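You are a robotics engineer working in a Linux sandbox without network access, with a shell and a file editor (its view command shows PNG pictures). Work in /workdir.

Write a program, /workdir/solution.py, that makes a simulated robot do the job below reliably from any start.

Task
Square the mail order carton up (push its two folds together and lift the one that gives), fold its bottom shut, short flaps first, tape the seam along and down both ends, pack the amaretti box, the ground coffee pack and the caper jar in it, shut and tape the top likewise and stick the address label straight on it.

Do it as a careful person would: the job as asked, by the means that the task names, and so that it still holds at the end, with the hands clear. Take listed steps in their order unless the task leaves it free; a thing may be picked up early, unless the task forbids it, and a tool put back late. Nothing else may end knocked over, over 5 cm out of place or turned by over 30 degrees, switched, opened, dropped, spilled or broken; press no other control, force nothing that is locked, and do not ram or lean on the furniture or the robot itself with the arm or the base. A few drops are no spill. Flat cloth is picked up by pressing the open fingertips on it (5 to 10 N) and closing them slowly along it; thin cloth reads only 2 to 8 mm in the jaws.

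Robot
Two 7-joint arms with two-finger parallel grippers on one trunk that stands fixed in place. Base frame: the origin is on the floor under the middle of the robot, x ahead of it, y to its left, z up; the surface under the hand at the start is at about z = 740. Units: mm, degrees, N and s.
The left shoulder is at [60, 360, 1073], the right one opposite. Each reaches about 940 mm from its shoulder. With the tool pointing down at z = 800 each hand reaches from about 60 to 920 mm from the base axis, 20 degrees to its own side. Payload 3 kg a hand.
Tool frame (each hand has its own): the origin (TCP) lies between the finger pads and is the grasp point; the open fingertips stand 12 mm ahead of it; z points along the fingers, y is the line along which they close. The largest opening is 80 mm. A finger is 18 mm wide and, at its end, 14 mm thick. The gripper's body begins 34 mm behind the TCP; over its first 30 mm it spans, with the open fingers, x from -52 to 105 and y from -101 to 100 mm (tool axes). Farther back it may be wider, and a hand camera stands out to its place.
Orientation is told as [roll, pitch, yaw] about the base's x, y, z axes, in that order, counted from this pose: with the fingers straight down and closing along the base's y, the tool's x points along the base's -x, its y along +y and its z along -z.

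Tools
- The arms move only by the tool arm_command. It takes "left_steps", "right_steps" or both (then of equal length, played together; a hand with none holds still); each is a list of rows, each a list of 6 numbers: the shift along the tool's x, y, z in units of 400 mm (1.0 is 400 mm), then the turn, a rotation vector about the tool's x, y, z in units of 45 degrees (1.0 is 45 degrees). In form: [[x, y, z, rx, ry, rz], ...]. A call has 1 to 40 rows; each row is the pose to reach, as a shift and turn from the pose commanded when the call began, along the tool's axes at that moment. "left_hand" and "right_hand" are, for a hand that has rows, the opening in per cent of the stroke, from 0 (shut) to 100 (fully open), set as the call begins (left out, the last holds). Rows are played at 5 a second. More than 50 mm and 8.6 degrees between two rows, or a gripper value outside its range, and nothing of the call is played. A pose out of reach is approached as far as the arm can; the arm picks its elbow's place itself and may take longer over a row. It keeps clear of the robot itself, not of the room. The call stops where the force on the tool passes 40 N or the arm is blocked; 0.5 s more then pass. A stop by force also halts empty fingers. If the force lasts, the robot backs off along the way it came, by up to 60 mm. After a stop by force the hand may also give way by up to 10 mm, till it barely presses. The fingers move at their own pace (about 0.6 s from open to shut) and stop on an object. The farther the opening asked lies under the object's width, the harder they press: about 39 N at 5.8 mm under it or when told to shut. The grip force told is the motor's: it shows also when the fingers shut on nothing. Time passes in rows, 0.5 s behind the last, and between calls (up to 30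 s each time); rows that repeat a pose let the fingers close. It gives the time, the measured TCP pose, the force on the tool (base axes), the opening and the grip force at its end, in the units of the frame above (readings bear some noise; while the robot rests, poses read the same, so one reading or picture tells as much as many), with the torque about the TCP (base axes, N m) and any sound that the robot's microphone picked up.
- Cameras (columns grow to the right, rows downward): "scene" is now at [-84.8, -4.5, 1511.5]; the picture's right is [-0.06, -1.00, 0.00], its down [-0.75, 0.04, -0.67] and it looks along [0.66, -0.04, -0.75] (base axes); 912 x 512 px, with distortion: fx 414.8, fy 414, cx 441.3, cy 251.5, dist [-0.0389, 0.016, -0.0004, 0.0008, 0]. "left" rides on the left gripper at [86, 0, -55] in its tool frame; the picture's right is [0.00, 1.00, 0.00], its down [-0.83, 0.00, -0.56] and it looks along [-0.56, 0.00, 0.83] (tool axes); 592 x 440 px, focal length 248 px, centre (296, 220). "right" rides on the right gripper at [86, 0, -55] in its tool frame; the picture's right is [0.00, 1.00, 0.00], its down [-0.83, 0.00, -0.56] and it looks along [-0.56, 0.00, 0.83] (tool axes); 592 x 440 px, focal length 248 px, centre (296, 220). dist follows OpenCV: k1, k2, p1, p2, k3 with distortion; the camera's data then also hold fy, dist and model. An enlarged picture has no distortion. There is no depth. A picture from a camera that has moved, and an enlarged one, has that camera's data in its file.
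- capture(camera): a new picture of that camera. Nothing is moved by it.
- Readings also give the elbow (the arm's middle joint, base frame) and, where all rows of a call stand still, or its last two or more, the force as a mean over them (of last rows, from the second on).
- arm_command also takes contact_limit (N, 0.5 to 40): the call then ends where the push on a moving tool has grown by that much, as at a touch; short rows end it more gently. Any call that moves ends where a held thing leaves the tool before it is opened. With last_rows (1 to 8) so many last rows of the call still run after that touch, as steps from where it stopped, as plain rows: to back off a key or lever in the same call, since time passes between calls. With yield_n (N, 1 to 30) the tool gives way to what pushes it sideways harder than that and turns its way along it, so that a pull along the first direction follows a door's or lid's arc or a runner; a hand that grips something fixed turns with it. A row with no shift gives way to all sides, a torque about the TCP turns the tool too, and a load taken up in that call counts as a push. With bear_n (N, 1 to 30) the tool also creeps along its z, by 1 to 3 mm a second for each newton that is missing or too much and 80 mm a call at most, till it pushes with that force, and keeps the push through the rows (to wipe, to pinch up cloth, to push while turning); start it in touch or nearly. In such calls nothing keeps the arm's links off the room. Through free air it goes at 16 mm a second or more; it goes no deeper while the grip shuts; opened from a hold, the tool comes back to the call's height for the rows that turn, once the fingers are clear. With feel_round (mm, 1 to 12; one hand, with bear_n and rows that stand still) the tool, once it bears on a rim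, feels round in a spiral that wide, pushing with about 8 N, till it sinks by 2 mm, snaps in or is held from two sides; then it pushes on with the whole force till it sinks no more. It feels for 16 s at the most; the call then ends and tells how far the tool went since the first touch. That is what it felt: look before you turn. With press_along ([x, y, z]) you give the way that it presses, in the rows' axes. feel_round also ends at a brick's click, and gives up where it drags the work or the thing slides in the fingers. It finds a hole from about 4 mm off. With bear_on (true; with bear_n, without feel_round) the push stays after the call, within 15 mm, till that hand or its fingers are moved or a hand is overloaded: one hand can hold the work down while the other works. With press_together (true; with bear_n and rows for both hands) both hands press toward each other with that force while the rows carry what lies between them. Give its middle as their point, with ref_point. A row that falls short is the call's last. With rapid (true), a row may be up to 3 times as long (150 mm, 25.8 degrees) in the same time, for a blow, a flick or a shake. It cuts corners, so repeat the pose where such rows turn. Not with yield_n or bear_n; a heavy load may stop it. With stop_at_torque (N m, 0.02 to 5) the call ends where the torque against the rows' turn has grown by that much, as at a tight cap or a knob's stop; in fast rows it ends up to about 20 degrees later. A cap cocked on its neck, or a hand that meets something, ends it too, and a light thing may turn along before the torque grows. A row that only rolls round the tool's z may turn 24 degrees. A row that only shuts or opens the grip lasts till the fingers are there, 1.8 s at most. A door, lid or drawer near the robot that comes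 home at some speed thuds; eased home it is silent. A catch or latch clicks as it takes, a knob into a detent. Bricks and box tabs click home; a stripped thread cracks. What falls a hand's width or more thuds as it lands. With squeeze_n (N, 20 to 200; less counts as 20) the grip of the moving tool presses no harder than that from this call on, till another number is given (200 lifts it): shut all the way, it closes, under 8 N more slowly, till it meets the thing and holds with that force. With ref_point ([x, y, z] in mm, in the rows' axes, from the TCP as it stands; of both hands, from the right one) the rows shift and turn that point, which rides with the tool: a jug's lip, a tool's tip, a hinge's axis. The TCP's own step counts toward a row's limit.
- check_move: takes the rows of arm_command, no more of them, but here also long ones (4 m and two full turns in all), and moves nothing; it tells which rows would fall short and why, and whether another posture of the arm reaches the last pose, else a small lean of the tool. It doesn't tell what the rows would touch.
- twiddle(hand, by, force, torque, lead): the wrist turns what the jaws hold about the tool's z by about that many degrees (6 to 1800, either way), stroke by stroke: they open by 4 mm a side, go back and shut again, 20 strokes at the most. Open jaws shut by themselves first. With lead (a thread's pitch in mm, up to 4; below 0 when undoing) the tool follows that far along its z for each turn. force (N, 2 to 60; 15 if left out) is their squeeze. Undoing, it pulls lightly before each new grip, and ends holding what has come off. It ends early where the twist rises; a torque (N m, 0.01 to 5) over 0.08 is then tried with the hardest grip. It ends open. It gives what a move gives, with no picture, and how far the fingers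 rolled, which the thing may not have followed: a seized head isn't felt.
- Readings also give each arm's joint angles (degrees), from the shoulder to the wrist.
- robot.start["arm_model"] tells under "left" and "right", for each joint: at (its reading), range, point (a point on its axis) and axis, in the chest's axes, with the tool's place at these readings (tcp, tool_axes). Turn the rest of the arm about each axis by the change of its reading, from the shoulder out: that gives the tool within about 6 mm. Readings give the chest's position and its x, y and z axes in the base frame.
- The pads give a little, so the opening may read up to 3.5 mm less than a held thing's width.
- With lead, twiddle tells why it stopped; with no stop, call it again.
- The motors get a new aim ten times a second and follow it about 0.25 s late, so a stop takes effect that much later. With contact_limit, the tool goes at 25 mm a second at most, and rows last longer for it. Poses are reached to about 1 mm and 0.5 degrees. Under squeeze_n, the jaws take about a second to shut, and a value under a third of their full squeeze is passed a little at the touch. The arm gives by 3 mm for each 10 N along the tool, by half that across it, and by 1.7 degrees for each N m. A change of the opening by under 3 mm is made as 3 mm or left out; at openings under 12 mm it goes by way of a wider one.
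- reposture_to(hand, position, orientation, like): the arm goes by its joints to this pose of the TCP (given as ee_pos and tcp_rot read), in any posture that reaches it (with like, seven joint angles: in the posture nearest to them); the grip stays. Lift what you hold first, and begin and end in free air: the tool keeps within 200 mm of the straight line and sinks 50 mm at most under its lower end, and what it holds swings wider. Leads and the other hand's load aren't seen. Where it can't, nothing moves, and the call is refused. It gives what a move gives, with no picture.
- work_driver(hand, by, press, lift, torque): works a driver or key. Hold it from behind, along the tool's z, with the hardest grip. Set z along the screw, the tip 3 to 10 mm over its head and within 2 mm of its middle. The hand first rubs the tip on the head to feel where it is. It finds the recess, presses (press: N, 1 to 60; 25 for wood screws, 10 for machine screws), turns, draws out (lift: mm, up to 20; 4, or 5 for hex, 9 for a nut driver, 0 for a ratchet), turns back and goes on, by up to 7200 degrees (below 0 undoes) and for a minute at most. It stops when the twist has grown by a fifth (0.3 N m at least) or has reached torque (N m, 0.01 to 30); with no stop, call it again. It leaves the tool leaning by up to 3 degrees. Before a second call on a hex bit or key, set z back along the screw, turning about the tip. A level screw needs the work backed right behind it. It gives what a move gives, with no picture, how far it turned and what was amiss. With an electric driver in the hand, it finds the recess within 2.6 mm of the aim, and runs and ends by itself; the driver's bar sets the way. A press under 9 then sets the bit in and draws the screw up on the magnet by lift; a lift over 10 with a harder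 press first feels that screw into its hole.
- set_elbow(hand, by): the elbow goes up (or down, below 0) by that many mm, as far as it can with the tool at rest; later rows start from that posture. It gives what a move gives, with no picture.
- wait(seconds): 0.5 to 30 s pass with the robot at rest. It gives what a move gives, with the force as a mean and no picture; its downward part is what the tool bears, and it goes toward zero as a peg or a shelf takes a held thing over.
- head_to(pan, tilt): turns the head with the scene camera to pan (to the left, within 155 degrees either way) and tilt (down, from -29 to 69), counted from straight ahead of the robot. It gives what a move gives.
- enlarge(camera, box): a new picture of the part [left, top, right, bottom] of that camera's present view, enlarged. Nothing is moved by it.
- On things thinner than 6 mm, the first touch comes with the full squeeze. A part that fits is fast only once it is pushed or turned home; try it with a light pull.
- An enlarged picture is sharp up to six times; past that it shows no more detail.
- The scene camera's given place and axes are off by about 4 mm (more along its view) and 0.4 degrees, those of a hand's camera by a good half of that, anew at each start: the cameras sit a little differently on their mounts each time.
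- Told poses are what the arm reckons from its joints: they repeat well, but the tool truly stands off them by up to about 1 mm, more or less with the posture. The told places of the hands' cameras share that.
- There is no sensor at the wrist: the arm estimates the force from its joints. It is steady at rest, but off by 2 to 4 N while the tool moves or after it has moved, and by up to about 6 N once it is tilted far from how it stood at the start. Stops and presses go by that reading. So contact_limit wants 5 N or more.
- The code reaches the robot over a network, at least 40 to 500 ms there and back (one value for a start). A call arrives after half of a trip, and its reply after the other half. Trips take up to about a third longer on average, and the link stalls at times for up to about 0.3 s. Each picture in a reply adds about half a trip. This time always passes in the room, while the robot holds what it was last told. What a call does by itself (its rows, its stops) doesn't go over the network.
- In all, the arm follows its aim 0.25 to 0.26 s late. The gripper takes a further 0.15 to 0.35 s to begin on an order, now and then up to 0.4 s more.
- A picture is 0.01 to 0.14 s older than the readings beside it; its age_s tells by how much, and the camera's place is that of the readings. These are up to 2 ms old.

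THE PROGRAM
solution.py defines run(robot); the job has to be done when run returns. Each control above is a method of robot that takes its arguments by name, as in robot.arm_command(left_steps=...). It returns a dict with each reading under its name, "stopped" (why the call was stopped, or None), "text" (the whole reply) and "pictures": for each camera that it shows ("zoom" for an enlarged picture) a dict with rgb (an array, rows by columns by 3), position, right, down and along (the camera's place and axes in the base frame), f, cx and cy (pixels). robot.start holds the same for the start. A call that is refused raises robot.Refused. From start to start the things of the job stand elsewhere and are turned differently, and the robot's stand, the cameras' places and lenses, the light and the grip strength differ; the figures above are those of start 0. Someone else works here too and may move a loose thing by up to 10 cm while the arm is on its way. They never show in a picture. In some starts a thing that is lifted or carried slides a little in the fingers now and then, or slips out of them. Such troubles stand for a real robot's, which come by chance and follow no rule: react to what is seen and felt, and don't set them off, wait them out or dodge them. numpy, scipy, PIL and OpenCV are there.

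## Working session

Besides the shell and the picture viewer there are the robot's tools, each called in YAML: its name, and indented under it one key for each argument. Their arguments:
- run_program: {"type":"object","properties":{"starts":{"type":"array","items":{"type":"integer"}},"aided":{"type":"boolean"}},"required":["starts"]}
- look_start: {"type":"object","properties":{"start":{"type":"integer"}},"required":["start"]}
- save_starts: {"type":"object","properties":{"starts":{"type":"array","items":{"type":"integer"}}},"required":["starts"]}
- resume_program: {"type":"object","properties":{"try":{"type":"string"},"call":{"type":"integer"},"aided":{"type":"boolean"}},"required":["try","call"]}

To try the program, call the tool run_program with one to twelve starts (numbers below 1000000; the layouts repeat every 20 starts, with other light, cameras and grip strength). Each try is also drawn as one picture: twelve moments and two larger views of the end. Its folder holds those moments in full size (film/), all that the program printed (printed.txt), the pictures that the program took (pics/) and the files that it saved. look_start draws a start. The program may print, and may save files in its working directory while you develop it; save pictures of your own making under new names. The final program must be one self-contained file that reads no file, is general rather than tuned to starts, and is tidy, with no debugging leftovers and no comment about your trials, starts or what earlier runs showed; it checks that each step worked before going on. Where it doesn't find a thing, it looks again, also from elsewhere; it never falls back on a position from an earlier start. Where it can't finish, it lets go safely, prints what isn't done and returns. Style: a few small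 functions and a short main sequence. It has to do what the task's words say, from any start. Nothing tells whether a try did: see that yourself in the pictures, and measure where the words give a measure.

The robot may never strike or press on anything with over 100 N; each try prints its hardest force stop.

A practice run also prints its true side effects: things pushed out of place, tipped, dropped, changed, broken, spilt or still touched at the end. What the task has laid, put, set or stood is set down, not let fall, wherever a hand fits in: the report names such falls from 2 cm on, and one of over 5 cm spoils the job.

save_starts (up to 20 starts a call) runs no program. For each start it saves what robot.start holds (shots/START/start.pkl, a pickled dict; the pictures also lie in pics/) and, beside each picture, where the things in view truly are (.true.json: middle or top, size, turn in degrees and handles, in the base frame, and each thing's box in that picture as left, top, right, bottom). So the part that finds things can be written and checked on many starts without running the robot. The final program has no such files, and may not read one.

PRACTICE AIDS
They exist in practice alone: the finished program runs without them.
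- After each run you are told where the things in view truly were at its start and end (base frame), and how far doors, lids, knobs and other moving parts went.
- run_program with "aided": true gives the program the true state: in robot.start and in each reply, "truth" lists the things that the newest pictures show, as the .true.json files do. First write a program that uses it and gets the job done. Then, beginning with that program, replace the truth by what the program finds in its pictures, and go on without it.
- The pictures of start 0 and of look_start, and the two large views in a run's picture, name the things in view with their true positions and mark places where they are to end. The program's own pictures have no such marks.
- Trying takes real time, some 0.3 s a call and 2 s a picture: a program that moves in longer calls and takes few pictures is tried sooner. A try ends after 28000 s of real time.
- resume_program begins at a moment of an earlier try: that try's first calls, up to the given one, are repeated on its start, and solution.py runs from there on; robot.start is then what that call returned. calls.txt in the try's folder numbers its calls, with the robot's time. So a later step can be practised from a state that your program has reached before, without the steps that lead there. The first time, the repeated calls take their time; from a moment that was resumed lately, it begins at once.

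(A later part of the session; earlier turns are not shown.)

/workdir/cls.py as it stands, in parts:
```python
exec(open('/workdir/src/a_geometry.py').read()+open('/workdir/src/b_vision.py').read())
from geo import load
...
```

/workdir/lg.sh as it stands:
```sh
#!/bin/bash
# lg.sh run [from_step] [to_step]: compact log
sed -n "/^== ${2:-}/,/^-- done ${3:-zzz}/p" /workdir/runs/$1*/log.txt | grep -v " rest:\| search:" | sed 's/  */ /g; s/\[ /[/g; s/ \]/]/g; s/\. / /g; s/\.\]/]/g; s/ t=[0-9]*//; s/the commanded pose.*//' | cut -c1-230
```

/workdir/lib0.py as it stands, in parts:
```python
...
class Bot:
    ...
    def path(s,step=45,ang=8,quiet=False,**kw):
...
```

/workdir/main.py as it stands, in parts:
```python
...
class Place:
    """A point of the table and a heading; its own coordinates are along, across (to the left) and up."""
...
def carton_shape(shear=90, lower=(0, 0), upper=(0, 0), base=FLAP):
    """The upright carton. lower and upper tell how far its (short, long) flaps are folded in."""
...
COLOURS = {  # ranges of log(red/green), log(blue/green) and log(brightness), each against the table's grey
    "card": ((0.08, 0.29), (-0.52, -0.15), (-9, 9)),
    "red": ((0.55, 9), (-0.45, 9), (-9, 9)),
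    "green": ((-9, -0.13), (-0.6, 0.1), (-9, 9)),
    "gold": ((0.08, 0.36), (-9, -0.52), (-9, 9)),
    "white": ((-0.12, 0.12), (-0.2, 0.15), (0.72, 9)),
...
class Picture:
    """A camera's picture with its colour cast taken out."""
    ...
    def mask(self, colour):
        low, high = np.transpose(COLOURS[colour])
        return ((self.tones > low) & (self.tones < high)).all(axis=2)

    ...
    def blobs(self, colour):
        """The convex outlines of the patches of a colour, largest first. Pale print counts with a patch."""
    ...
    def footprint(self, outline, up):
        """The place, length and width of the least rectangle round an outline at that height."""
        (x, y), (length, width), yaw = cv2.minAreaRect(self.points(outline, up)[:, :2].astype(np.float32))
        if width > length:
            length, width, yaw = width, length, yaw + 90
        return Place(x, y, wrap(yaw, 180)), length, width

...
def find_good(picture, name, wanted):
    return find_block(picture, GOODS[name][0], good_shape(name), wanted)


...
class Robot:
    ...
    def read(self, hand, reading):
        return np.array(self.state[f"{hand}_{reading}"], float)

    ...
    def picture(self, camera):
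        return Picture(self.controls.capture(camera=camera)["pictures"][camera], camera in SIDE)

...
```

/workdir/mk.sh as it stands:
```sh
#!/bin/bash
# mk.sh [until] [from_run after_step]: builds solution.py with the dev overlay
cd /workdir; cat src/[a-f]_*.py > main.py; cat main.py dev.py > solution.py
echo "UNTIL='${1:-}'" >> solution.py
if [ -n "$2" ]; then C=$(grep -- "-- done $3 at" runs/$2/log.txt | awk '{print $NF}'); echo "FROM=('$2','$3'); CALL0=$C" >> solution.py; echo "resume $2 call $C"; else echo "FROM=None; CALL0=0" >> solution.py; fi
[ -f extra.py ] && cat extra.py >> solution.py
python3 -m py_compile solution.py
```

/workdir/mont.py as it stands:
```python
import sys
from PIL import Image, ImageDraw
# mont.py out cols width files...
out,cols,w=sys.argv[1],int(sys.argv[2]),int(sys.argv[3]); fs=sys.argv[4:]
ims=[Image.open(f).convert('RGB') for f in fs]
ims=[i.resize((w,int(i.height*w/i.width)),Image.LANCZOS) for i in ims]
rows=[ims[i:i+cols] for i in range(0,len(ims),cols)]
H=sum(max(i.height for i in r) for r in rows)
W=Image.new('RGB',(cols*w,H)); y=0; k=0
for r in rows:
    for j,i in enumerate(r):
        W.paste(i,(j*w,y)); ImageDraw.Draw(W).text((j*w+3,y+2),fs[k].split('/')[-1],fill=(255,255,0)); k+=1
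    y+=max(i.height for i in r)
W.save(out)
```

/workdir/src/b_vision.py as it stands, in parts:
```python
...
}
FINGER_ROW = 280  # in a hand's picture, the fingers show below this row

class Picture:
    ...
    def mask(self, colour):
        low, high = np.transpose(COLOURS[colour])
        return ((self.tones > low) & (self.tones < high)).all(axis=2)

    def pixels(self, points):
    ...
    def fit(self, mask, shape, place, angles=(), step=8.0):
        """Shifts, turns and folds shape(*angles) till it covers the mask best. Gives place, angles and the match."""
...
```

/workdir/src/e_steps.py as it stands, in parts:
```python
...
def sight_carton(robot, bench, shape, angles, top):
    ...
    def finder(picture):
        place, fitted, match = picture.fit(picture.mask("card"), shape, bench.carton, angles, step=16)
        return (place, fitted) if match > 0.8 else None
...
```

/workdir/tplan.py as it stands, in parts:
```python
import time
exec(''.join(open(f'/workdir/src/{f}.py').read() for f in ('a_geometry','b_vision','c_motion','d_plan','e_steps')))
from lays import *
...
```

run_program:
  starts: [9,2]
  aided: true

```text
start 9: the program ran to its end; ended at 355 s after 148 calls; force stops 0; side effects: none; picture: runs/051_start9/film.png
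truly, at the start (base frame, mm): mail order carton middle [560.0, -135.0, 742.0], turned -90.0 degrees; amaretti box middle [468.0, 77.0, 765.0], turned 88.0 degrees; mail order carton inside top [510.0, -135.0, 818.0], turned -90.0 degrees; ground coffee pack middle [444.0, 243.0, 762.0], turned -133.0 degrees; caper jar middle [576.0, 191.0, 770.0], turned 104.0 degrees; address label middle [665.0, 150.0, 815.0], turned -90.0 degrees; label feeder middle [691.0, 150.0, 777.0], turned -90.0 degrees; mail order carton back bottom flap middle [466.0, -285.0, 751.0], turned to 0.0 degrees (shut 90.0, open 0.0); mail order carton back wall middle [560.0, -285.0, 751.0], turned to 178.0 degrees (shut 90.0, open 0.0); mail order carton front bottom flap middle [466.0, -135.0, 742.0], turned to 0.0 degrees (shut 90.0, open 0.0); mail order carton left bottom flap middle [470.0, -100.0, 748.0], turned to 0.0 degrees (shut 90.0, open 0.0); mail order carton left wall middle [560.0, -100.0, 748.0], turned to 2.0 degrees (shut 90.0, open 0.0); mail order carton back top flap middle [654.0, -285.0, 751.0], turned to 0.0 degrees (shut 90.0, open 0.0); mail order carton front top flap middle [654.0, -135.0, 742.0], turned to 0.0 degrees (shut 90.0, open 0.0); mail order carton left top flap middle [650.0, -100.0, 748.0], turned to 0.0 degrees (shut 90.0, open 0.0)
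truly, at the end (base frame, mm): mail order carton middle [539.0, -100.0, 871.0], turned -171.0 degrees; amaretti box middle [609.0, 340.0, 765.0], turned -180.0 degrees; mail order carton inside top [551.0, -176.0, 921.0], turned -171.0 degrees; ground coffee pack middle [444.0, 243.0, 762.0], turned -133.0 degrees; caper jar middle [576.0, 191.0, 770.0], turned 104.0 degrees; address label middle [665.0, 150.0, 815.0], turned -90.0 degrees; mail order carton back bottom flap middle [551.0, -215.0, 927.0], turned to 90.3 degrees (shut 90.0, open 0.0); mail order carton left bottom flap middle [620.0, -163.0, 923.0], turned to 90.2 degrees (shut 90.0, open 0.0); mail order carton front bottom flap middle [545.0, -138.0, 927.0], turned to 90.3 degrees (shut 90.0, open 0.0); mail order carton right bottom flap middle [475.0, -190.0, 923.0], turned to 90.3 degrees (shut 90.0, open 0.0); mail order carton left wall middle [658.0, -158.0, 871.0], turned to 87.5 degrees (shut 90.0, open 0.0); mail order carton back wall middle [557.0, -253.0, 871.0], turned to 92.5 degrees (shut 90.0, open 0.0); mail order carton right wall middle [438.0, -195.0, 871.0], turned to 87.5 degrees (shut 90.0, open 0.0); mail order carton left top flap middle [659.0, -158.0, 782.0], turned to -1.3 degrees (shut 90.0, open 0.0); mail order carton back top flap middle [557.0, -252.0, 778.0], turned to 0.6 degrees (shut 90.0, open 0.0); mail order carton front top flap middle [539.0, -101.0, 778.0], turned to 1.7 degrees (shut 90.0, open 0.0)
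truly, parts that move: mail order carton back bottom flap turns from 90 (shut) to 0 (open) degrees: 0 at the start, -12.8 to 90.3 on the way, 90.3 at the end; mail order carton back wall turns from 90 (shut) to 0 (open) degrees: 178 at the start, 45 to 178 on the way, 92.5 at the end; mail order carton front bottom flap turns from 90 (shut) to 0 (open) degrees: 0 at the start, -2.1 to 90.3 on the way, 90.3 at the end; mail order carton left bottom flap turns from 90 (shut) to 0 (open) degrees: 0 at the start, 0 to 170.8 on the way, 90.2 at the end; mail order carton left wall turns from 90 (shut) to 0 (open) degrees: 2 at the start, 2 to 135 on the way, 87.5 at the end; mail order carton back top flap turns from 90 (shut) to 0 (open) degrees: 0 at the start, -0.7 to 0.9 on the way, 0.6 at the end; mail order carton front top flap turns from 90 (shut) to 0 (open) degrees: 0 at the start, 0 to 2.1 on the way, 1.7 at the end; mail order carton left top flap turns from 90 (shut) to 0 (open) degrees: 0 at the start, -1.6 to 0 on the way, -1.3 at the end
FAILED in turn_over call 147 Trouble('the carton is not to be seen')
clock 354.3 real 366 s

start 2: the program ran to its end; ended at 21 s after 11 calls; force stops 0; side effects: none; picture: runs/051_start2/film.png
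truly, at the start (base frame, mm): mail order carton middle [697.0, -173.0, 742.0], turned -109.0 degrees; amaretti box middle [608.0, 103.0, 765.0], turned 94.0 degrees; mail order carton inside top [650.0, -157.0, 818.0], turned -109.0 degrees; ground coffee pack middle [705.0, 99.0, 762.0], turned -86.0 degrees; caper jar middle [637.0, 291.0, 770.0], turned 78.0 degrees; address label middle [803.0, 166.0, 815.0], turned -92.0 degrees; mail order carton back bottom flap middle [560.0, -286.0, 751.0], turned to 0.0 degrees (shut 90.0, open 0.0); mail order carton front bottom flap middle [608.0, -143.0, 742.0], turned to 0.0 degrees (shut 90.0, open 0.0); mail order carton back wall middle [649.0, -315.0, 751.0], turned to 178.0 degrees (shut 90.0, open 0.0); mail order carton left bottom flap middle [623.0, -111.0, 748.0], turned to 0.0 degrees (shut 90.0, open 0.0); mail order carton left wall middle [708.0, -140.0, 748.0], turned to 2.0 degrees (shut 90.0, open 0.0); mail order carton right bottom flap middle [553.0, -320.0, 744.0], turned to -0.0 degrees (shut 90.0, open 0.0); mail order carton back top flap middle [738.0, -345.0, 751.0], turned to 0.0 degrees (shut 90.0, open 0.0); mail order carton left top flap middle [793.0, -168.0, 748.0], turned to 0.0 degrees (shut 90.0, open 0.0); mail order carton front top flap middle [786.0, -203.0, 742.0], turned to 0.0 degrees (shut 90.0, open 0.0); label feeder middle [829.0, 165.0, 777.0], turned -92.0 degrees
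truly, at the end (base frame, mm): mail order carton middle [697.0, -173.0, 742.0], turned -109.0 degrees; amaretti box middle [608.0, 103.0, 765.0], turned 94.0 degrees; mail order carton inside top [650.0, -157.0, 818.0], turned -109.0 degrees; ground coffee pack middle [705.0, 99.0, 762.0], turned -86.0 degrees; caper jar middle [637.0, 291.0, 770.0], turned 78.0 degrees; address label middle [803.0, 166.0, 815.0], turned -92.0 degrees; mail order carton left bottom flap middle [623.0, -111.0, 748.0], turned to 0.0 degrees (shut 90.0, open 0.0); label feeder middle [829.0, 165.0, 777.0], turned -92.0 degrees; mail order carton front bottom flap middle [608.0, -143.0, 742.0], turned to 0.0 degrees (shut 90.0, open 0.0); mail order carton left wall middle [708.0, -140.0, 748.0], turned to 2.0 degrees (shut 90.0, open 0.0); mail order carton left top flap middle [793.0, -168.0, 748.0], turned to 0.0 degrees (shut 90.0, open 0.0); mail order carton back bottom flap middle [560.0, -286.0, 751.0], turned to 0.0 degrees (shut 90.0, open 0.0); mail order carton back wall middle [649.0, -315.0, 751.0], turned to 178.0 degrees (shut 90.0, open 0.0); mail order carton right bottom flap middle [553.0, -320.0, 744.0], turned to -0.0 degrees (shut 90.0, open 0.0); carton leaflet middle [1038.0, -37.0, 873.0], turned -91.0 degrees
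truly, parts that move: mail order carton back bottom flap turns from 90 (shut) to 0 (open) degrees: 0 at the start, 0 to 0 on the way, 0 at the end; mail order carton front bottom flap turns from 90 (shut) to 0 (open) degrees: 0 at the start, 0 to 0 on the way, 0 at the end; mail order carton back wall turns from 90 (shut) to 0 (open) degrees: 178 at the start, 178 to 178 on the way, 178 at the end; mail order carton left bottom flap turns from 90 (shut) to 0 (open) degrees: 0 at the start, 0 to 0 on the way, 0 at the end; mail order carton left wall turns from 90 (shut) to 0 (open) degrees: 2 at the start, 2 to 2 on the way, 2 at the end; mail order carton right bottom flap turns from 90 (shut) to 0 (open) degrees: -0 at the start, -0 to -0 on the way, -0 at the end; mail order carton back top flap turns from 90 (shut) to 0 (open) degrees: 0 at the start, 0 to 0 on the way, 0 at the end; mail order carton left top flap turns from 90 (shut) to 0 (open) degrees: 0 at the start, 0 to 0 on the way, 0 at the end
FAILED in make_room call 10 Trouble('the amaretti box has been moved')
clock 20.4 real 16 s
```

```bash
cd /workdir && ./lg.sh 051_start9 tape_bottom | grep -v "File\|~~\|\^\^" | sed -n '1,3p;10,60p'; ./lg.sh 051_start2 | head -20; ls runs/051_start9/pics | tail -8; ls runs/051_start2/pics; cat last.sh
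```

```text
== tape_bottom
[89] picture right bbf=42 btf=0 bw=92 fbf=41 ftf=0 lbf=99 ltf=-1 lw=87 rbf=99 rw=87 C[547 -179 871] yaw 9.3
 saw carton (546.5 -178.0 8.8) [] match 0.93
[97] hold_long_flaps:902 l p[476.5 -190.9 942.7] r[0 0 9] F[-2 0.9 10] T[-17 -18 18] o31.2 
[99] picture right bbf=89 btf=0 bw=92 fbf=89 ftf=0 lbf=93 ltf=-1 lw=87 I[550.0, -179.0, 921.0] -171.0
 saw tape gun (633.7 -566.7 9.6) err -0.3 -0.7 -0.4 match 0.41
[100] fetch_gun:880 r p[596.9 -589.6 814.6] r[0 0 10] F[-1.6 0.6 2.1] T[-9 -7 -22] o51.9 
[101] fetch_gun:881 r p[596.5 -589.5 769.2] r[0 0 10] F[-0.8 -1.3 3.2] T[8 -1 -16] o51.9 
[102] fetch_gun:882 r p[596.1 -589.4 769.1] r[0 0 10] F[-0.6 -1.3 3.8] T[18 19 -15] o21.9 
[103] fetch_gun:883 r p[595.4 -589.2 828.5] r[0 0 10] F[-1.8 0.3 -3.8] T[-14 2 -26] o21.9 
[104] fetch_gun:884 r p[597.3 -589.4 1028.5] r[0 0 10] F[-0.8 0.6 -4.8] T[-18 22 -21] o21.9 
[105] run_tape:916 r p[723.7 -150.2 1064.8] r[77 90 -4] F[-2.9 -1.2 -4.2] T[-32 8 -46] o21.9 
[106] run_tape:917 r p[706.6 -152.7 1064.1] r[83 90 2] F[-2.7 1.1 -4.9] T[-10 7 -43] o21.9 
[107] run_tape:918 r p[699 -154.3 1064.6] r[90 89 8] F[0.7 2.4 -4.9] T[9 -73 -68] o22.2 
[108] run_tape:919 r p[655.3 -160.9 1130.4] r[90 80 9] F[-2.8 -0.9 -3.3] T[-21 17 -49] o21.9 
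[109] run_tape:920 l p[476.1 -190.7 940.9] r[0 0 9] F[-2.1 1.1 8] T[-16 -5 24] o31.8 | r p[655.4 -160.9 1130.1] r[90 80 8] F[-2.8 -0.7 -3.6] T[-19 18 -50] o21.9 
[110] run_tape:922 r p[655.7 -160.8 1128.4] r[90 80 8] F[-2.6 -1.2 -3.7] T[-25 20 -44] o21.9 
[111] run_tape:923 l p[476.1 -190.7 940.9] r[0 0 9] F[-2 0.9 7.9] T[-14 -5 27] o31.8 | r p[655.7 -160.7 1128.4] r[90 80 8] F[-2.6 -1.1 -3.7] T[-24 19 -44] o21.9 
[112] run_tape:922 r p[656.2 -160.9 1127.2] r[90 80 9] F[-2.5 -1.6 -1.4] T[-29 11 -46] o21.9 
[113] run_tape:923 l p[476.1 -190.7 940.8] r[0 0 9] F[-1.8 0.9 7.5] T[-20 -4 27] o31.8 | r p[655.9 -160.8 1127.1] r[90 80 9] F[-2.4 -1.4 -0.8] T[-30 11 -46] o21.9 
[114] run_tape:922 r p[655.8 -160.8 1127.1] r[90 80 9] F[-2.3 -1.7 3.3] T[-32 12 -45] o21.9 
[115] run_tape:923 l p[476.1 -190.6 940.8] r[0 0 9] F[-1.7 0.8 7.3] T[-20 -7 26] o31.8 | r p[655.8 -160.8 1127.1] r[90 80 9] F[-2.4 -1.7 3.7] T[-32 12 -46] o21.9 
[116] run_tape:922 r p[656.5 -161 1127.1] r[90 80 9] F[-3.1 -1.3 5.9] T[-32 25 -46] o21.9 
[117] run_tape:923 l p[476.1 -190.6 940.8] r[0 0 9] F[-1.5 0.8 7.3] T[-20 -7 23] o31.8 | r p[656.5 -161 1127.1] r[90 80 9] F[-3.1 -1.3 5.9] T[-33 24 -47] o21.9 
[118] run_tape:928 r p[618.6 -166.1 1127] r[91 80 10] F[-0.8 -1.1 7.2] T[-11 -10 -45] o21.9 
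[119] run_tape:929 l p[475.2 -191 968.6] r[0 0 9] F[-0.7 0.6 0.1] T[-6 -26 26] o32.1 
[120] run_tape:930 l p[449.9 -21.4 1027.3] r[0 0 9] F[-1.9 1 0.7] T[4 -43 29] o79.5 
[121] run_tape:931 r p[454.7 -191.7 1125.9] r[91 74 10] F[-1.9 2 4.9] T[-9 -11 -46] o21.9 
[122] run_tape:932 l p[562.9 -83.4 988] r[0 -40 -81] F[0.1 1.5 0.1] T[-2 -4 21] o79.5 
[123] run_tape:933 l p[568 -114 953.5] r[0 -40 -81] F[-0.6 0.3 0.9] T[21 6 22] o79.5 
[124] run_tape:934 l p[567.8 -113.7 943.7] r[0 -41 -81] F[-3.7 0.6 15] T[-4 -11 49] o79.5 
[125] run_tape:935 r p[335 -210.5 1062.7] r[90 49 9] F[-6.8 0.5 -4.3] T[-28 85 -61] o22.2 
[126] run_tape:935 r p[329.3 -211.1 1033] r[90 47 9] F[-6.1 0.8 -4.9] T[-17 75 -47] o22.2 
[127] run_tape:937 r p[379.9 -202.6 1061.5] r[90 67 9] F[-13.3 -1.6 8.1] T[-56 99 -51] o22.5 
[128] run_tape:938 r p[363.4 -206.4 1058.7] r[90 66 9] F[-2.8 -0.2 -3.7] T[-28 19 -49] o22.8 
[129] run_tape:939 r p[353 -276.6 1078.6] r[90 66 9] F[-3 1.5 -3.1] T[-29 22 -44] o22.5 
[130] run_tape:940 l p[567.8 -93.8 965.8] r[0 -40 -81] F[-0.8 1.4 -0.8] T[-35 -31 38] o79.5 
[131] run_tape:941 r p[354.1 -426.1 1139.1] r[90 66 8] F[-1 1.4 -6.2] T[2 23 -24] o22.5 
[133] return_gun:889 r p[595.4 -589.8 798.6] r[0 0 10] F[-0.1 0.8 -2.5] T[-15 34 -10] o21.9 
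[134] return_gun:890 r p[595.7 -589.3 770.1] r[0 0 10] F[0.2 0.2 -2.8] T[-13 17 -11] o21.9 
[135] return_gun:891 r p[596.2 -589.7 769.3] r[0 0 10] F[0.1 -0.6 0.4] T[5 5 -17] o51.9 
[136] return_gun:892 r p[596.7 -588.8 829.2] r[0 0 10] F[-0.6 1.1 -0.3] T[-2 -8 -23] o51.9 
-- done tape_bottom at call 137
== turn_over
[139] picture right bbf=90 btf=0 bw=92 fbf=90 ftf=1 lbf=90 ltf=-1 lw=87 rbf=90 rw=87 C[548 -176.5 871] yaw 9.5
[141] picture right bbf=90 btf=0 bw=92 fbf=90 ftf=1 lbf=90 lw=87 rbf=90 rtf=0 rw=87 C[548 -176.5 871] yaw 9.5
[143] picture right bbf=90 btf=0 bw=92 fbf=90 ftf=1 lbf=90 ltf=-1 lw=87 rbf=90 rw=87 C[548 -176.5 871] yaw 9.5
[145] picture right bbf=90 btf=0 bw=92 fbf=90 lbf=90 ltf=-1 lw=87 rbf=90 rtf=0 rw=87 C[548 -176.5 871] yaw 9.5
[147] picture right bbf=90 btf=0 bw=92 fbf=90 ftf=1 lbf=90 ltf=-1 lw=87 I[551.0, -176.0, 921.0] -171.0
Traceback (most recent call last):
== make_room
[8] picture left fbf=0 ftf=0 lbf=0 ltf=0 lw=2 I[650.0, -157.0, 818.0] -109.0
 saw amaretti box (611.5 102.9 -85.3) err 3.5 -0.1 0.7 match 0.93
[9] pick_good:607 l p[611.7 103.1 869.2] r[0 0 -85] F[-0.4 -0.5 1.6] T[7 6 -12] o68.0 
[10] picture left bbf=0 bw=178 fbf=0 ftf=0 lbf=0 ltf=0 lw=2 I[650.0, -157.0, 818.0] -109.0
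Traceback (most recent call last):
 File "solution.py", line 1164, in run
 DO(step, robot, bench)
 ~~^^^^^^^^^^^^^^^^^^^^
 File "solution.py", line 1176, in DO
 def DO(step, robot, bench): step(robot, bench)
 ~~~~^^^^^^^^^^^^^^
 File "solution.py", line 650, in make_room
 park_good(robot, bench, name, zones)
 ~~~~~~~~~^^^^^^^^^^^^^^^^^^^^^^^^^^^
 File "solution.py", line 625, in park_good
 grasp, up = pick_good(robot, bench, name, boxed=False)
 ~~~~~~~~~^^^^^^^^^^^^^^^^^^^^^^^^^^^^^^^^^
 File "solution.py", line 609, in pick_good
 require(seen is not None, f"the {name} has been moved")
178_right.json
178_right.png
180_right.json
180_right.png
182_right.json
182_right.png
183_scene.json
183_scene.png
000_left.json
000_left.png
000_right.json
000_right.png
000_scene.json
000_scene.png
003_scene.json
003_scene.png
005_right.json
005_right.png
009_left.json
009_left.png
012_left.json
012_left.png
013_scene.json
013_scene.png
#!/bin/bash
# last.sh cols width [pattern] [skip]: montage of the newest run's pictures
R=${RUN:-$(ls -d runs/* | sort -V | tail -1)}
python3 mont.py v/m.png ${1:-3} ${2:-592} $(ls $R/pics/*.png | sort -V | grep -v '/000_' | grep -E "${3:-.}" | tail -n +${4:-1} | head -n ${5:-30})
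echo $R
```

```bash
cd /workdir && ls runs/051_start9/pics | grep png | tail -8 | tr '\n' ' '; python3 mont.py v/m.png 3 592 $(ls runs/051_start9/pics/17[0-9]_right.png runs/051_start9/pics/18[02]_right.png | tail -5) runs/051_start2/pics/012_left.png
```

```text
116_right.png 127_right.png 174_right.png 176_right.png 178_right.png 180_right.png 182_right.png 183_scene.png 
```

View /workdir/v/m.png

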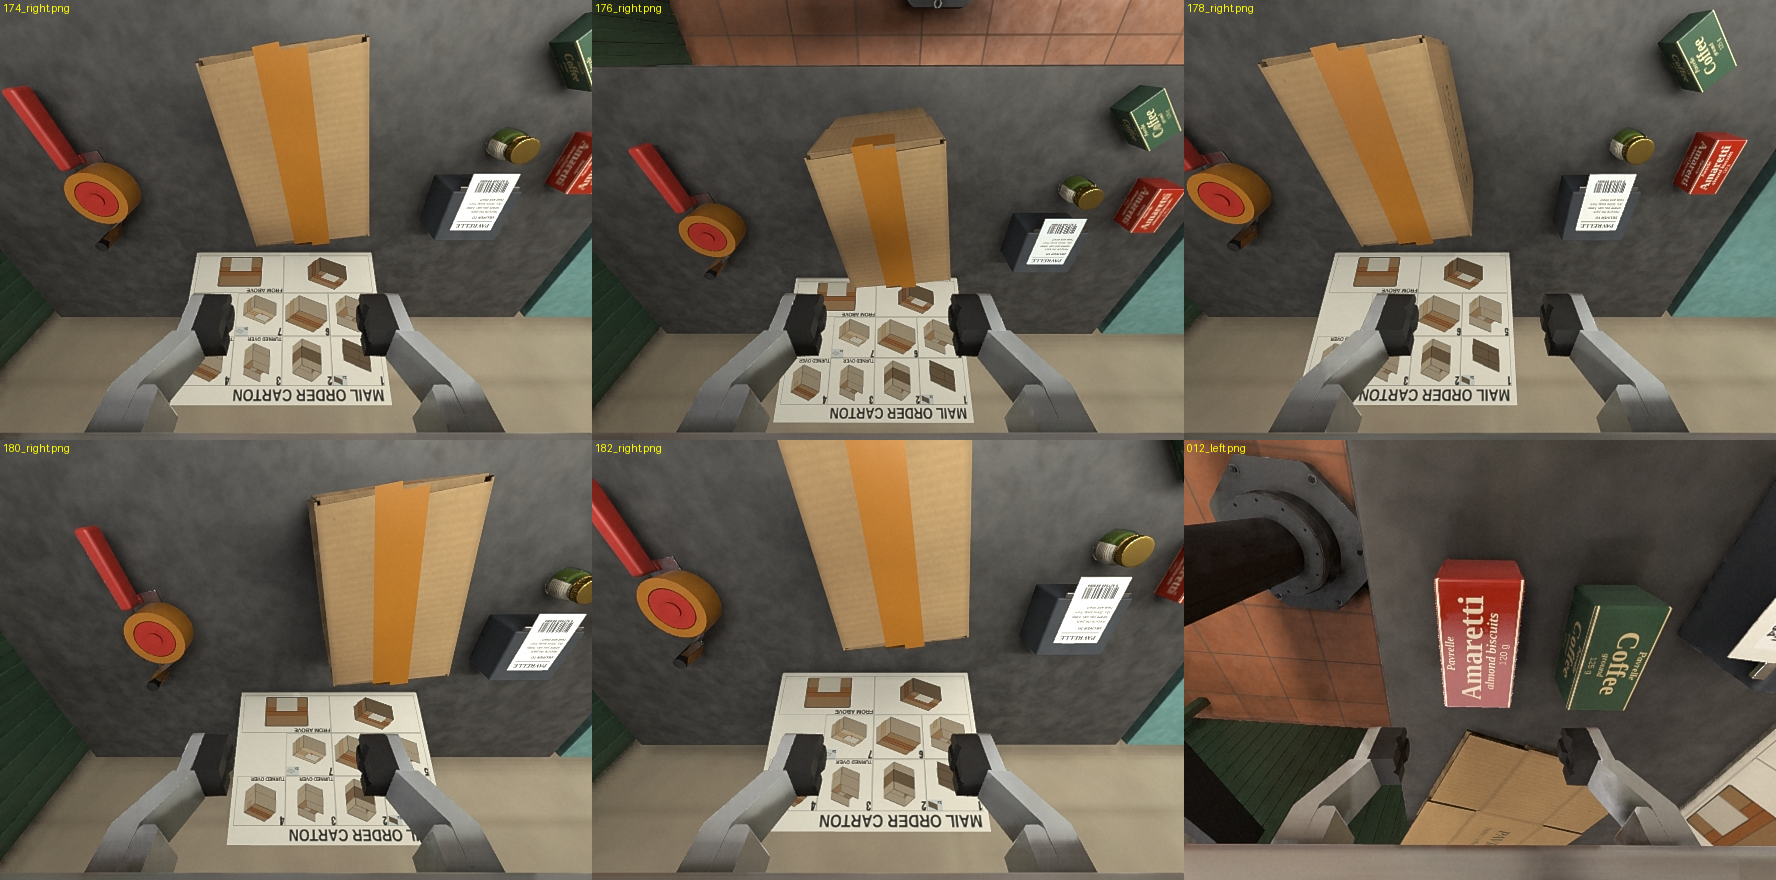

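```bash
cd /workdir && cat cls.py | head -30; cat > pv.py <<'EOF'
import json,glob,sys
from PIL import Image
exec(''.join(open(f'/workdir/src/{f}.py').read() for f in ('a_geometry','b_vision','c_motion','d_plan','e_steps')))
np.set_printoptions(precision=2,suppress=True,linewidth=200)
def load(path):
    d=json.load(open(path.replace('.png','.json'))); d['rgb']=np.array(Image.open(path).convert('RGB'))
    return Picture(d,'scene' not in path)
PAL={'card':(200,160,90),'red':(255,0,0),'green':(0,200,0),'gold':(255,255,0),'white':(255,255,255),'table':(70,70,90),'tape':(255,120,0)}
def classes(p):
    o=np.zeros(p.open.shape+(3,),np.uint8)
    for c in COLOURS: o[p.mask(c)]=PAL.get(c,(0,255,255))
    return o
EOF
python3 - <<'EOF'
exec(open('/workdir/pv.py').read())
print(json.load(open('/workdir/runs/051_start9/pics/174_right.json')))
p=load('/workdir/runs/051_start9/pics/174_right.png')
for n,(x,y) in dict(tape=(285,120),tape2=(305,220),card=(240,120),roll=(125,180),jar=(520,145),handle=(40,130)).items(): print(n,p.tones[y,x])
p=load('/workdir/runs/051_start9/pics/176_right.png')
for n,(x,y) in dict(tape=(285,200),tapewall=(282,138),wall=(255,135),floor=(200,30)).items(): print(n,p.tones[y,x])
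p=load('/workdir/runs/051_start2/pics/012_left.png')
for n,(x,y) in dict(pink=(325,255),pink2=(262,255),mid=(325,200),red=(330,150),floor=(100,240),coffee=(470,180),card=(300,360)).items(): print(n,p.tones[y,x])
EOF
grep -n "t36\|t30\|t24\|down" runs/030*/printed.txt | cut -c1-250; python3 -c "
from PIL import Image
im=Image.open('runs/051_start9/pics/183_scene.png'); im.crop((380,180,620,360)).resize((960,720),Image.LANCZOS).save('v/m.png')"
```

```text
exec(open('/workdir/src/a_geometry.py').read()+open('/workdir/src/b_vision.py').read())
from geo import load
COL={'table':(70,70,70),'card':(200,160,100),'red':(255,0,0),'green':(0,200,0),'gold':(255,255,0),'white':(255,255,255)}
def classes(P):
    im=np.zeros(P.open.shape+(3,),np.uint8); im[:]=(0,0,120)
    for k,c in COL.items(): im[P.mask(k)]=c
    return im
{'position': [440.3, -179.8, 1194.7], 'right': [0.0003, 1.0, 0.0005], 'down': [0.8266, -0.0006, 0.5628], 'along': [0.5628, 0.0003, -0.8266], 'f': 247.6, 'cx': 296.0, 'cy': 220.0, 'age_s': 0.014}
tape [ 0.39 -0.87  0.45]
tape2 [ 0.42 -0.99  0.32]
card [ 0.18 -0.3   0.59]
roll [ 0.43 -1.01 -0.1 ]
jar [ 0.2  -0.8   0.26]
handle [ 0.81 -0.05  0.07]
tape [ 0.41 -0.96  0.41]
tapewall [ 0.43 -0.87  0.13]
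wall [ 0.2  -0.3   0.31]
floor [ 0.31 -0.22 -0.2 ]
pink [ 0.1  -0.01  1.05]
pink2 [0.1  0.   1.06]
mid [0.53 0.04 0.35]
red [ 1.29 -0.44 -0.53]
floor [ 0.4  -0.3   0.25]
coffee [-0.36 -0.23  0.11]
card [ 0.17 -0.31  0.56]
3:[3] down t=261.3 r p[ 406.2 -127.2 1031.8] r[90. 47.  0.] F[-6.   1.6 -6. ] o22.2
5:[5] t36 t=263.6 r p[ 426.9 -127.1 1044.5] r[89. 56.  0.] F[-9.9  2.1 -3.8] o22.2
7:[7] t30 t=265.4 r p[ 441.4 -126.9 1053.4] r[90. 62.  1.] F[-15.4   2.1   1.5] o22.2
9:[9] t24 t=267.2 r p[ 457.5 -126.2 1060.1] r[90. 68.  1.] F[-14.5   1.7   4.9] o22.5
```

View /workdir/v/m.png

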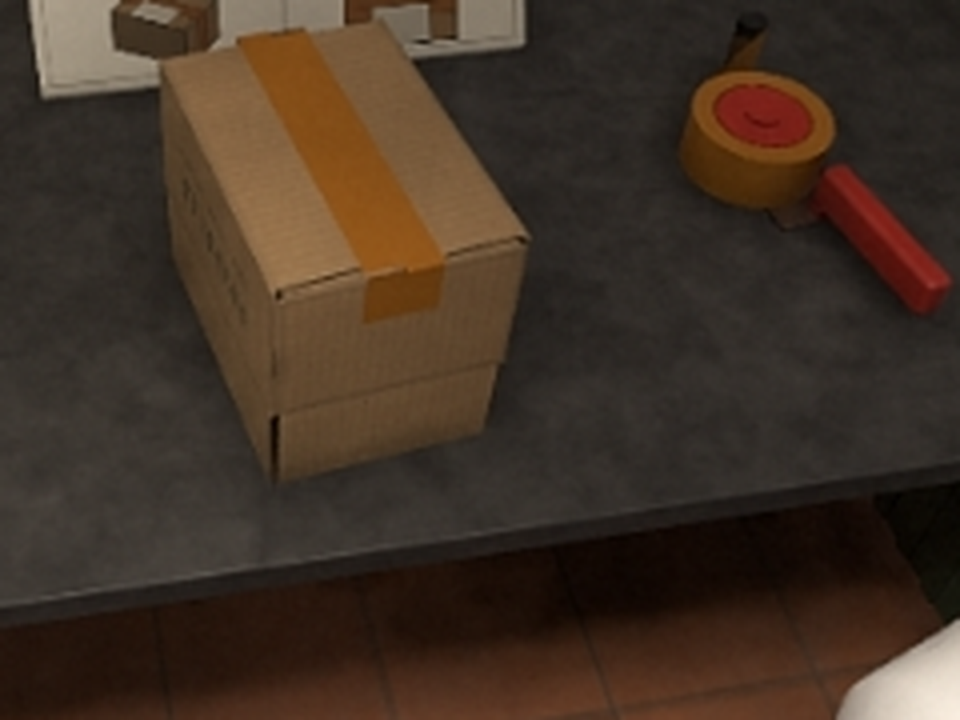

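```bash
cd /workdir && python3 - <<'EOF'
exec(open('/workdir/pv.py').read())
p=load('/workdir/runs/051_start2/pics/012_left.png')
im=np.array(Image.open('/workdir/runs/051_start2/pics/012_left.png').convert('RGB'))
print(p.tones[130:270:15,262:335:12,0]); print(p.tones[130:270:15,262:335:12,1])
c=classes(p)
for o in p.blobs('red'): cv2.polylines(c,[o],True,(0,255,255))
Image.fromarray(np.hstack([im,c])).save('/workdir/v/m.png')
print([ (p.footprint(o,25)) for o in p.blobs('red')[:3]])
print(find_good(p,'amaretti box',lambda x:True))
EOF
```

```text
[[ 0.9   0.86  0.86  0.84  0.85  0.85  0.64]
 [ 1.17  1.18  1.13  1.15  1.22  1.16  1.08]
 [ 1.3   0.23  0.03  0.13  1.3   1.29  0.65]
 [ 1.01  0.88  0.98  0.97  0.17  0.94  0.14]
 [ 0.6   0.6   0.08  0.34  0.25  0.64  0.16]
 [ 0.19  0.48  0.07  0.26  0.18  0.22  0.22]
 [ 0.38  0.4   0.28  0.23  0.14  0.33  0.05]
 [ 0.34  0.4   0.06  0.33  0.25  0.4   0.01]
 [ 0.19  0.38  0.06  0.36  0.38  0.4  -0.01]
 [ 0.    0.29  0.3   0.33  0.35  0.31 -0.01]]
[[-0.1  -0.1  -0.09 -0.11 -0.1  -0.09 -0.06]
 [-0.31 -0.34 -0.22 -0.26 -0.35 -0.27 -0.25]
 [-0.45 -0.08 -0.08 -0.08 -0.54 -0.51 -0.21]
 [-0.14 -0.07 -0.32 -0.34 -0.07 -0.08 -0.06]
 [ 0.03  0.02 -0.06 -0.1  -0.11  0.02 -0.06]
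 [-0.02  0.04 -0.04 -0.02 -0.03 -0.01 -0.03]
 [ 0.04  0.06  0.01  0.   -0.02  0.02  0.02]
 [ 0.02  0.06 -0.03  0.03  0.    0.06  0.02]
 [-0.    0.06 -0.02  0.04  0.04  0.05  0.  ]
 [ 0.03  0.07  0.08  0.06  0.05  0.03  0.02]]
[(Place(x=607.514892578125, y=125.49484252929688, yaw=-85.95720958709717), 56.836578369140625, 56.783382415771484)]
None
```

View /workdir/v/m.png

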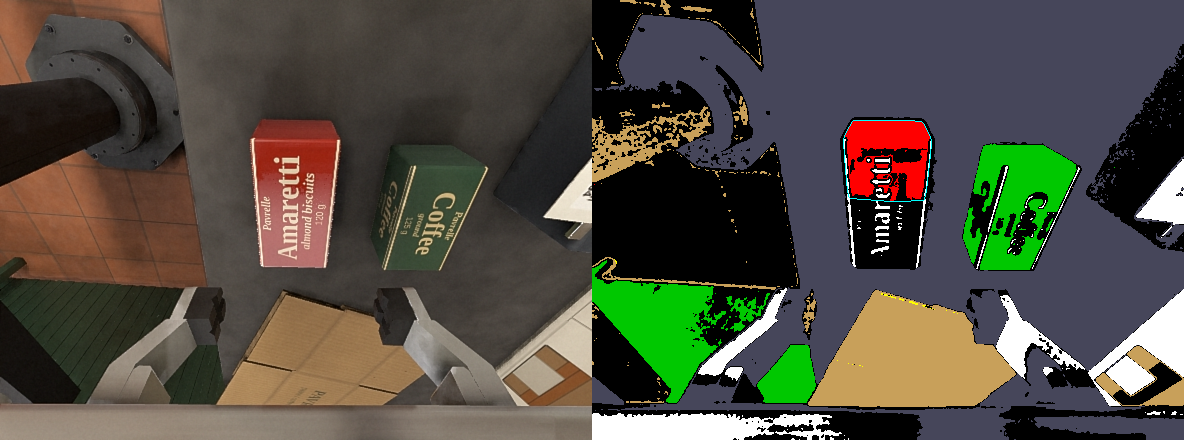

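```bash
cd /workdir && python3 - <<'EOF'
s=open('src/b_vision.py').read()
a=s.index('COLOURS'); b=s.index('FINGER_ROW')
s=s[:a]+'''ANY = (-9, 9)
CARD, TAPE = ((0.08, 0.29), (-0.52, -0.15), ANY), ((0.27, 0.7), (-9, -0.52), ANY)
COLOURS = {  # ranges of log(red/green), log(blue/green) and log(brightness), each against the table's grey
    "card": [CARD],
    "tape": [TAPE],
    "carton": [CARD, TAPE],
    "red": [((0.55, 9), (-0.45, 9), ANY), ((0.2, 9), (-0.07, 9), (0, 9))],  # plain, and under glare
    "green": [((-9, -0.13), (-0.6, 0.1), ANY)],
    "gold": [((0.08, 0.36), (-9, -0.52), ANY)],
    "white": [((-0.12, 0.12), (-0.2, 0.15), (0.72, 9))],
    "table": [((-0.08, 0.08), (-0.1, 0.1), (-0.7, 0.6))],
}
'''+s[b:]
s=s.replace('''        low, high = np.transpose(COLOURS[colour])
        return ((self.tones > low) & (self.tones < high)).all(axis=2)
''','''        return np.any([cv2.inRange(self.tones, *np.transpose(ranges).astype(float)) for ranges in COLOURS[colour]], axis=0)
''')
open('src/b_vision.py','w').write(s)
s=open('src/e_steps.py').read()
s=s.replace('picture.fit(picture.mask("card"), shape, bench.carton','picture.fit(picture.mask("carton"), shape, bench.carton')
open('src/e_steps.py','w').write(s)
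s=open('pv.py').read()
s=s.replace("for c in COLOURS:","for c in PAL:")
open('pv.py','w').write(s)
EOF
python3 - <<'EOF'
exec(open('/workdir/pv.py').read())
p=load('/workdir/runs/051_start2/pics/012_left.png')
print(find_good(p,'amaretti box',lambda x:True))
p=load('/workdir/runs/051_start9/pics/174_right.png')
print(p.fit(p.mask('carton'),lambda: carton_shape(upper=(90, 90)),Place(546,-178,9),step=16))
EOF
./mk.sh fold_top 051_start9 tape_bottom
```

```text
Place(x=np.float64(609.1802368164062), y=np.float64(98.8567123413086), yaw=np.float64(-85.7872437953949))
(Place(x=np.float64(548.0), y=np.float64(-176.75), yaw=np.float64(8.399999999999999)), array([], dtype=float64), np.float64(0.967693033283924))
resume 051_start9 call 137
```

resume_program:
  try: "051_start9"
  call: 137
  aided: true

```text
start 9: the program ran to its end; ended at 388 s after 15 calls; force stops 0; side effects: parcel is still touched; parcel back top is still touched; parcel front top is still touched; picture: runs/052_start9/film.png
truly, at the start (base frame, mm): mail order carton middle [560.0, -135.0, 742.0], turned -90.0 degrees; amaretti box middle [468.0, 77.0, 765.0], turned 88.0 degrees; mail order carton inside top [510.0, -135.0, 818.0], turned -90.0 degrees; ground coffee pack middle [444.0, 243.0, 762.0], turned -133.0 degrees; caper jar middle [576.0, 191.0, 770.0], turned 104.0 degrees; address label middle [665.0, 150.0, 815.0], turned -90.0 degrees; label feeder middle [691.0, 150.0, 777.0], turned -90.0 degrees; mail order carton back bottom flap middle [466.0, -285.0, 751.0], turned to 0.0 degrees (shut 90.0, open 0.0); mail order carton back wall middle [560.0, -285.0, 751.0], turned to 178.0 degrees (shut 90.0, open 0.0); mail order carton front bottom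 flap middle [466.0, -135.0, 742.0], turned to 0.0 degrees (shut 90.0, open 0.0); mail order carton left bottom flap middle [470.0, -100.0, 748.0], turned to 0.0 degrees (shut 90.0, open 0.0); mail order carton left wall middle [560.0, -100.0, 748.0], turned to 2.0 degrees (shut 90.0, open 0.0); mail order carton back top flap middle [654.0, -285.0, 751.0], turned to 0.0 degrees (shut 90.0, open 0.0); mail order carton front top flap middle [654.0, -135.0, 742.0], turned to 0.0 degrees (shut 90.0, open 0.0); mail order carton left top flap middle [650.0, -100.0, 748.0], turned to 0.0 degrees (shut 90.0, open 0.0)
truly, at the end (base frame, mm): mail order carton middle [529.0, -100.0, 843.0], turned 11.0 degrees; amaretti box middle [609.0, 340.0, 765.0], turned -180.0 degrees; ground coffee pack middle [444.0, 243.0, 762.0], turned -133.0 degrees; caper jar middle [576.0, 191.0, 770.0], turned 104.0 degrees; address label middle [665.0, 150.0, 815.0], turned -90.0 degrees; mail order carton back top flap middle [548.0, -261.0, 912.0], turned to 6.6 degrees (shut 90.0, open 0.0); mail order carton back wall middle [569.0, -247.0, 821.0], turned to 92.6 degrees (shut 90.0, open 0.0); mail order carton right wall middle [655.0, -154.0, 860.0], turned to 87.4 degrees (shut 90.0, open 0.0); mail order carton front top flap middle [509.0, -120.0, 933.0], turned to 1.4 degrees (shut 90.0, open 0.0); mail order carton right top flap middle [635.0, -172.0, 946.0], turned to 0.9 degrees (shut 90.0, open 0.0); mail order carton right bottom flap middle [631.0, -152.0, 801.0], turned to 90.0 degrees (shut 90.0, open 0.0); mail order carton back bottom flap middle [572.0, -199.0, 774.0], turned to 90.3 degrees (shut 90.0, open 0.0); mail order carton left bottom flap middle [490.0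, -175.0, 764.0], turned to 90.0 degrees (shut 90.0, open 0.0); mail order carton left top flap middle [424.0, -211.0, 890.0], turned to 0.7 degrees (shut 90.0, open 0.0); mail order carton left wall middle [442.0, -193.0, 804.0], turned to 87.4 degrees (shut 90.0, open 0.0); label feeder middle [691.0, 150.0, 777.0], turned -90.0 degrees
truly, parts that move: mail order carton back bottom flap turns from 90 (shut) to 0 (open) degrees: 0 at the start, -12.8 to 90.3 on the way, 90.3 at the end; mail order carton back wall turns from 90 (shut) to 0 (open) degrees: 178 at the start, 45 to 178 on the way, 92.6 at the end; mail order carton front bottom flap turns from 90 (shut) to 0 (open) degrees: 0 at the start, -2.1 to 90.3 on the way, 90.3 at the end; mail order carton left bottom flap turns from 90 (shut) to 0 (open) degrees: 0 at the start, 0 to 170.8 on the way, 90 at the end; mail order carton left wall turns from 90 (shut) to 0 (open) degrees: 2 at the start, 2 to 135 on the way, 87.4 at the end; mail order carton back top flap turns from 90 (shut) to 0 (open) degrees: 0 at the start, -0.7 to 6.6 on the way, 6.6 at the end; mail order carton front top flap turns from 90 (shut) to 0 (open) degrees: 0 at the start, 0 to 2.1 on the way, 1.4 at the end; mail order carton left top flap turns from 90 (shut) to 0 (open) degrees: 0 at the start, -1.6 to 0.7 on the way, 0.7 at the end
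FAILED in turn_over call 151 Trouble('a pose is out of reach')
clock 388.2 real 47 s
```

```bash
cd /workdir && ./lg.sh 052 turn_over | grep -v "File\|~~\|\^\^" | head -18; grep -n "def turn\|def flip\|def quarter" -A22 runs/035*/solution.py | head -70; grep -n "q \[" runs/03[45]*/printed.txt | head -12
```

```text
== turn_over
[139] picture right bbf=90 btf=0 bw=92 fbf=90 ftf=1 lbf=90 ltf=-1 lw=87 rbf=90 rw=87 C[548 -176.5 871] yaw 9.5
 saw carton (547.8 -176.0 8.8) [] match 0.97
[140] turn_over:988 l p[454.7 -9.9 1041.4] r[0 -40 -81] F[-1.3 1.9 -0.4] T[-16 -15 32] o79.5 | r p[507.8 -359.8 1038.5] r[0 -40 99] F[-1.6 1 -0.6] T[-22 -12 -21] o51.9 
[141] quarter_turn:977 l p[462.2 -56 942] r[2 -82 -83] F[0.4 3.3 0.3] T[-5 -16 2] o39.6 | r p[500.8 -315.5 938.3] r[-1 -82 100] F[-5.8 0.9 -0.6] T[-20 -9 -71] o39.9 
[142] quarter_turn:978 l p[467 -88.7 911.8] r[2 -82 -83] F[1.4 3.4 1.2] T[-13 -3 -16] o39.6 | r p[495.3 -283 908.8] r[-1 -82 100] F[-3.3 1.2 -0.7] T[-11 -5 -44] o39.9 
[143] quarter_turn:979 l p[468.9 -95.9 923.8] r[1 -82 -82] F[-1.6 14.7 -1] T[-32 9 -5] o39.6 | r p[495.4 -277.1 920.3] r[0 -82 99] F[-0.5 -11 -2.3] T[9 7 -33] o39.9 
[144] quarter_turn:980 l p[611.4 -72.6 934.4] r[-90 0 2] F[-1.1 12.5 -3.6] T[27 0 24] o40.2 | r p[636.1 -254.5 933.3] r[91 0 17] F[-1.3 -11.3 3.5] T[-2 -13 -50] o40.5 
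[145] quarter_turn:981 l p[608 -63.5 925.1] r[-90 0 1] F[1.3 3.2 -0.3] T[-20 -23 4] o39.6 | r p[637.1 -262.9 921.4] r[90 0 17] F[-2.9 1 0.1] T[-37 3 -52] o39.9 
[146] quarter_turn:982 l p[602.8 -34.2 954.3] r[-90 0 1] F[0.1 2.4 1.2] T[-6 -10 0] o39.6 | r p[641.7 -292.8 950.9] r[90 0 17] F[-4.5 -0.4 0.3] T[-20 6 -72] o39.9 
[147] quarter_turn:977 l p[514.1 -48.2 953.4] r[-90 0 21] F[1.8 1.8 0.4] T[-13 -8 -17] o39.6 | r p[552.3 -306.7 950.9] r[90 0 -3] F[-1.6 1.6 -0.1] T[-18 7 -50] o39.9 
[148] quarter_turn:978 l p[518 -80.6 924] r[-90 0 21] F[1 2.8 0.2] T[-26 -7 -12] o39.6 | r p[547.4 -275.7 920.6] r[90 0 -3] F[-3.7 0.9 -0.6] T[-20 -3 -64] o39.9 
[149] quarter_turn:979 l p[520.1 -87 933.5] r[-89 0 21] F[0 15 -4.3] T[6 -7 -19] o40.2 | r p[547.1 -269.2 933.6] r[90 0 -3] F[-1.7 -10.8 0.7] T[38 0 -58] o40.5 
[150] quarter_turn:980 l p[600 -72.4 898.7] r[68 -56 -150] F[0.6 14.8 -1.8] T[-9 -21 11] o39.6 | r p[623.9 -258.7 897.5] r[47 73 -36] F[-3.3 -12.2 0.5] T[-2 2 -32] o40.2 
[151] quarter_turn:980 l p[597.9 -78.1 896.7] r[56 69 160] F[2.7 21.8 1] T[-48 27 17] o39.3 | r p[625 -261.2 892.8] r[41 74 -40] F[-2.6 -18 1.9] T[-11 2 7] o40.5 
Traceback (most recent call last):
95:def quarter(b,B,g,h0,h1,R0_,look):
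96-    g=V(*g)
97-    def P(sg,a,gap,lift):
98-        T=rot(B.es,a); a_=np.radians(a); M=B.at(0,0,h0*np.cos(a_)+h1*np.sin(a_)+lift)
99-        return M+T@B.R@(g+(0,sg*(78.3+13.5+gap),0)),T@R0_(sg)
100-    both(b,P,[(0,40,30)],left_hand=50,right_hand=50); both(b,P,[(0,8,0)],step=20); both(b,P,[(0,-4,0)],step=3); look('squeeze')
101-    both(b,P,[(0,-4,12)],step=4); both(b,P,[(a,-4,12) for a in range(5,91,5)],step=20); look('turned')
102-    both(b,P,[(90,-4,1)],step=3); both(b,P,[(90,10,1)],step=5); both(b,P,[(90,40,30)],step=25); look('down'); b.joints()
103:def turn_over(b,B,look):
104-    quarter(b,B,(-68,0,75),94.7,114,lambda sg:B.side(sg,0,0,tilt=82)[1],look)
105-    quarter(b,B,(-15.5,0,68),114,94.7,lambda sg:rot(B.es,-90)@B.side(sg,0,0,tilt=78)[1]@rot(Z,180),look)
106-def splay(b,B,look,peak=100):
107-    def P(sg,t,z): return B.side(sg,t,112+z,tilt=25)
108-    def arc(ph,r=58):
109-        a=np.radians(ph); n=2+9*abs(np.cos(a-np.radians(25))); return 76.5+r*np.sin(a)-n*np.cos(a),r*np.cos(a)+n*np.sin(a)
110-    both(b,P,[(130,130),(52,100)],step=25,left_hand=50,right_hand=50); both(b,P,[(52,58)],step=10); look('in')
111-    both(b,P,[arc(a) for a in range(0,51,5)],step=6); look('50')
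112-    both(b,P,[arc(a) for a in range(55,peak+1,5)],step=6); look('peak')
113-    both(b,P,[arc(a) for a in range(peak,39,-10)]+[(120,130)],step=15); look('free')
114-def run(robot):
115-    b=Bot(robot)
116-    def look(tag=''): b.st(tag); b.snap('scene',(330,110,610,330)); b.carton()
117-    B=Box((628,-124),1)
118-    b.path(left=[(B.at(30,170,230),b.cmd[L][1]),(B.at(0,230,300),R0)],right=[(B.at(30,-170,230),b.cmd[Rr][1]),(B.at(0,-230,300),R0)]); b.joints()
119-    both(b,lambda sg:B.side(sg,170,260,tilt=25),[()]); b.joints()
120-    splay(b,B,look,110)
121-    for n in ('amaretti box','ground coffee pack','caper jar','address label','label feeder'): print(b.T.get(n))
runs/034_start9/printed.txt:7:   q [-19.  58.  44.  88.  65.  63. -41.] [ -6.  48.  -5.  86.  79. 106. -46.]
runs/034_start9/printed.txt:14:   q [-14.  55.  39.  94.  71.  49.  43.] [-2. 46. -7. 95. 79. 90. 38.]
runs/035_start9/printed.txt:1:   q [ -4.  15.  31. 106.  -9.  61.  30.] [ 16.   6. -16. 116.   2.  58.  -1.]
runs/035_start9/printed.txt:2:   q [-24.  24.  52. 112.   6.  42. -69.] [   8.    9.   -9.  118.   32.   58. -110.]
```

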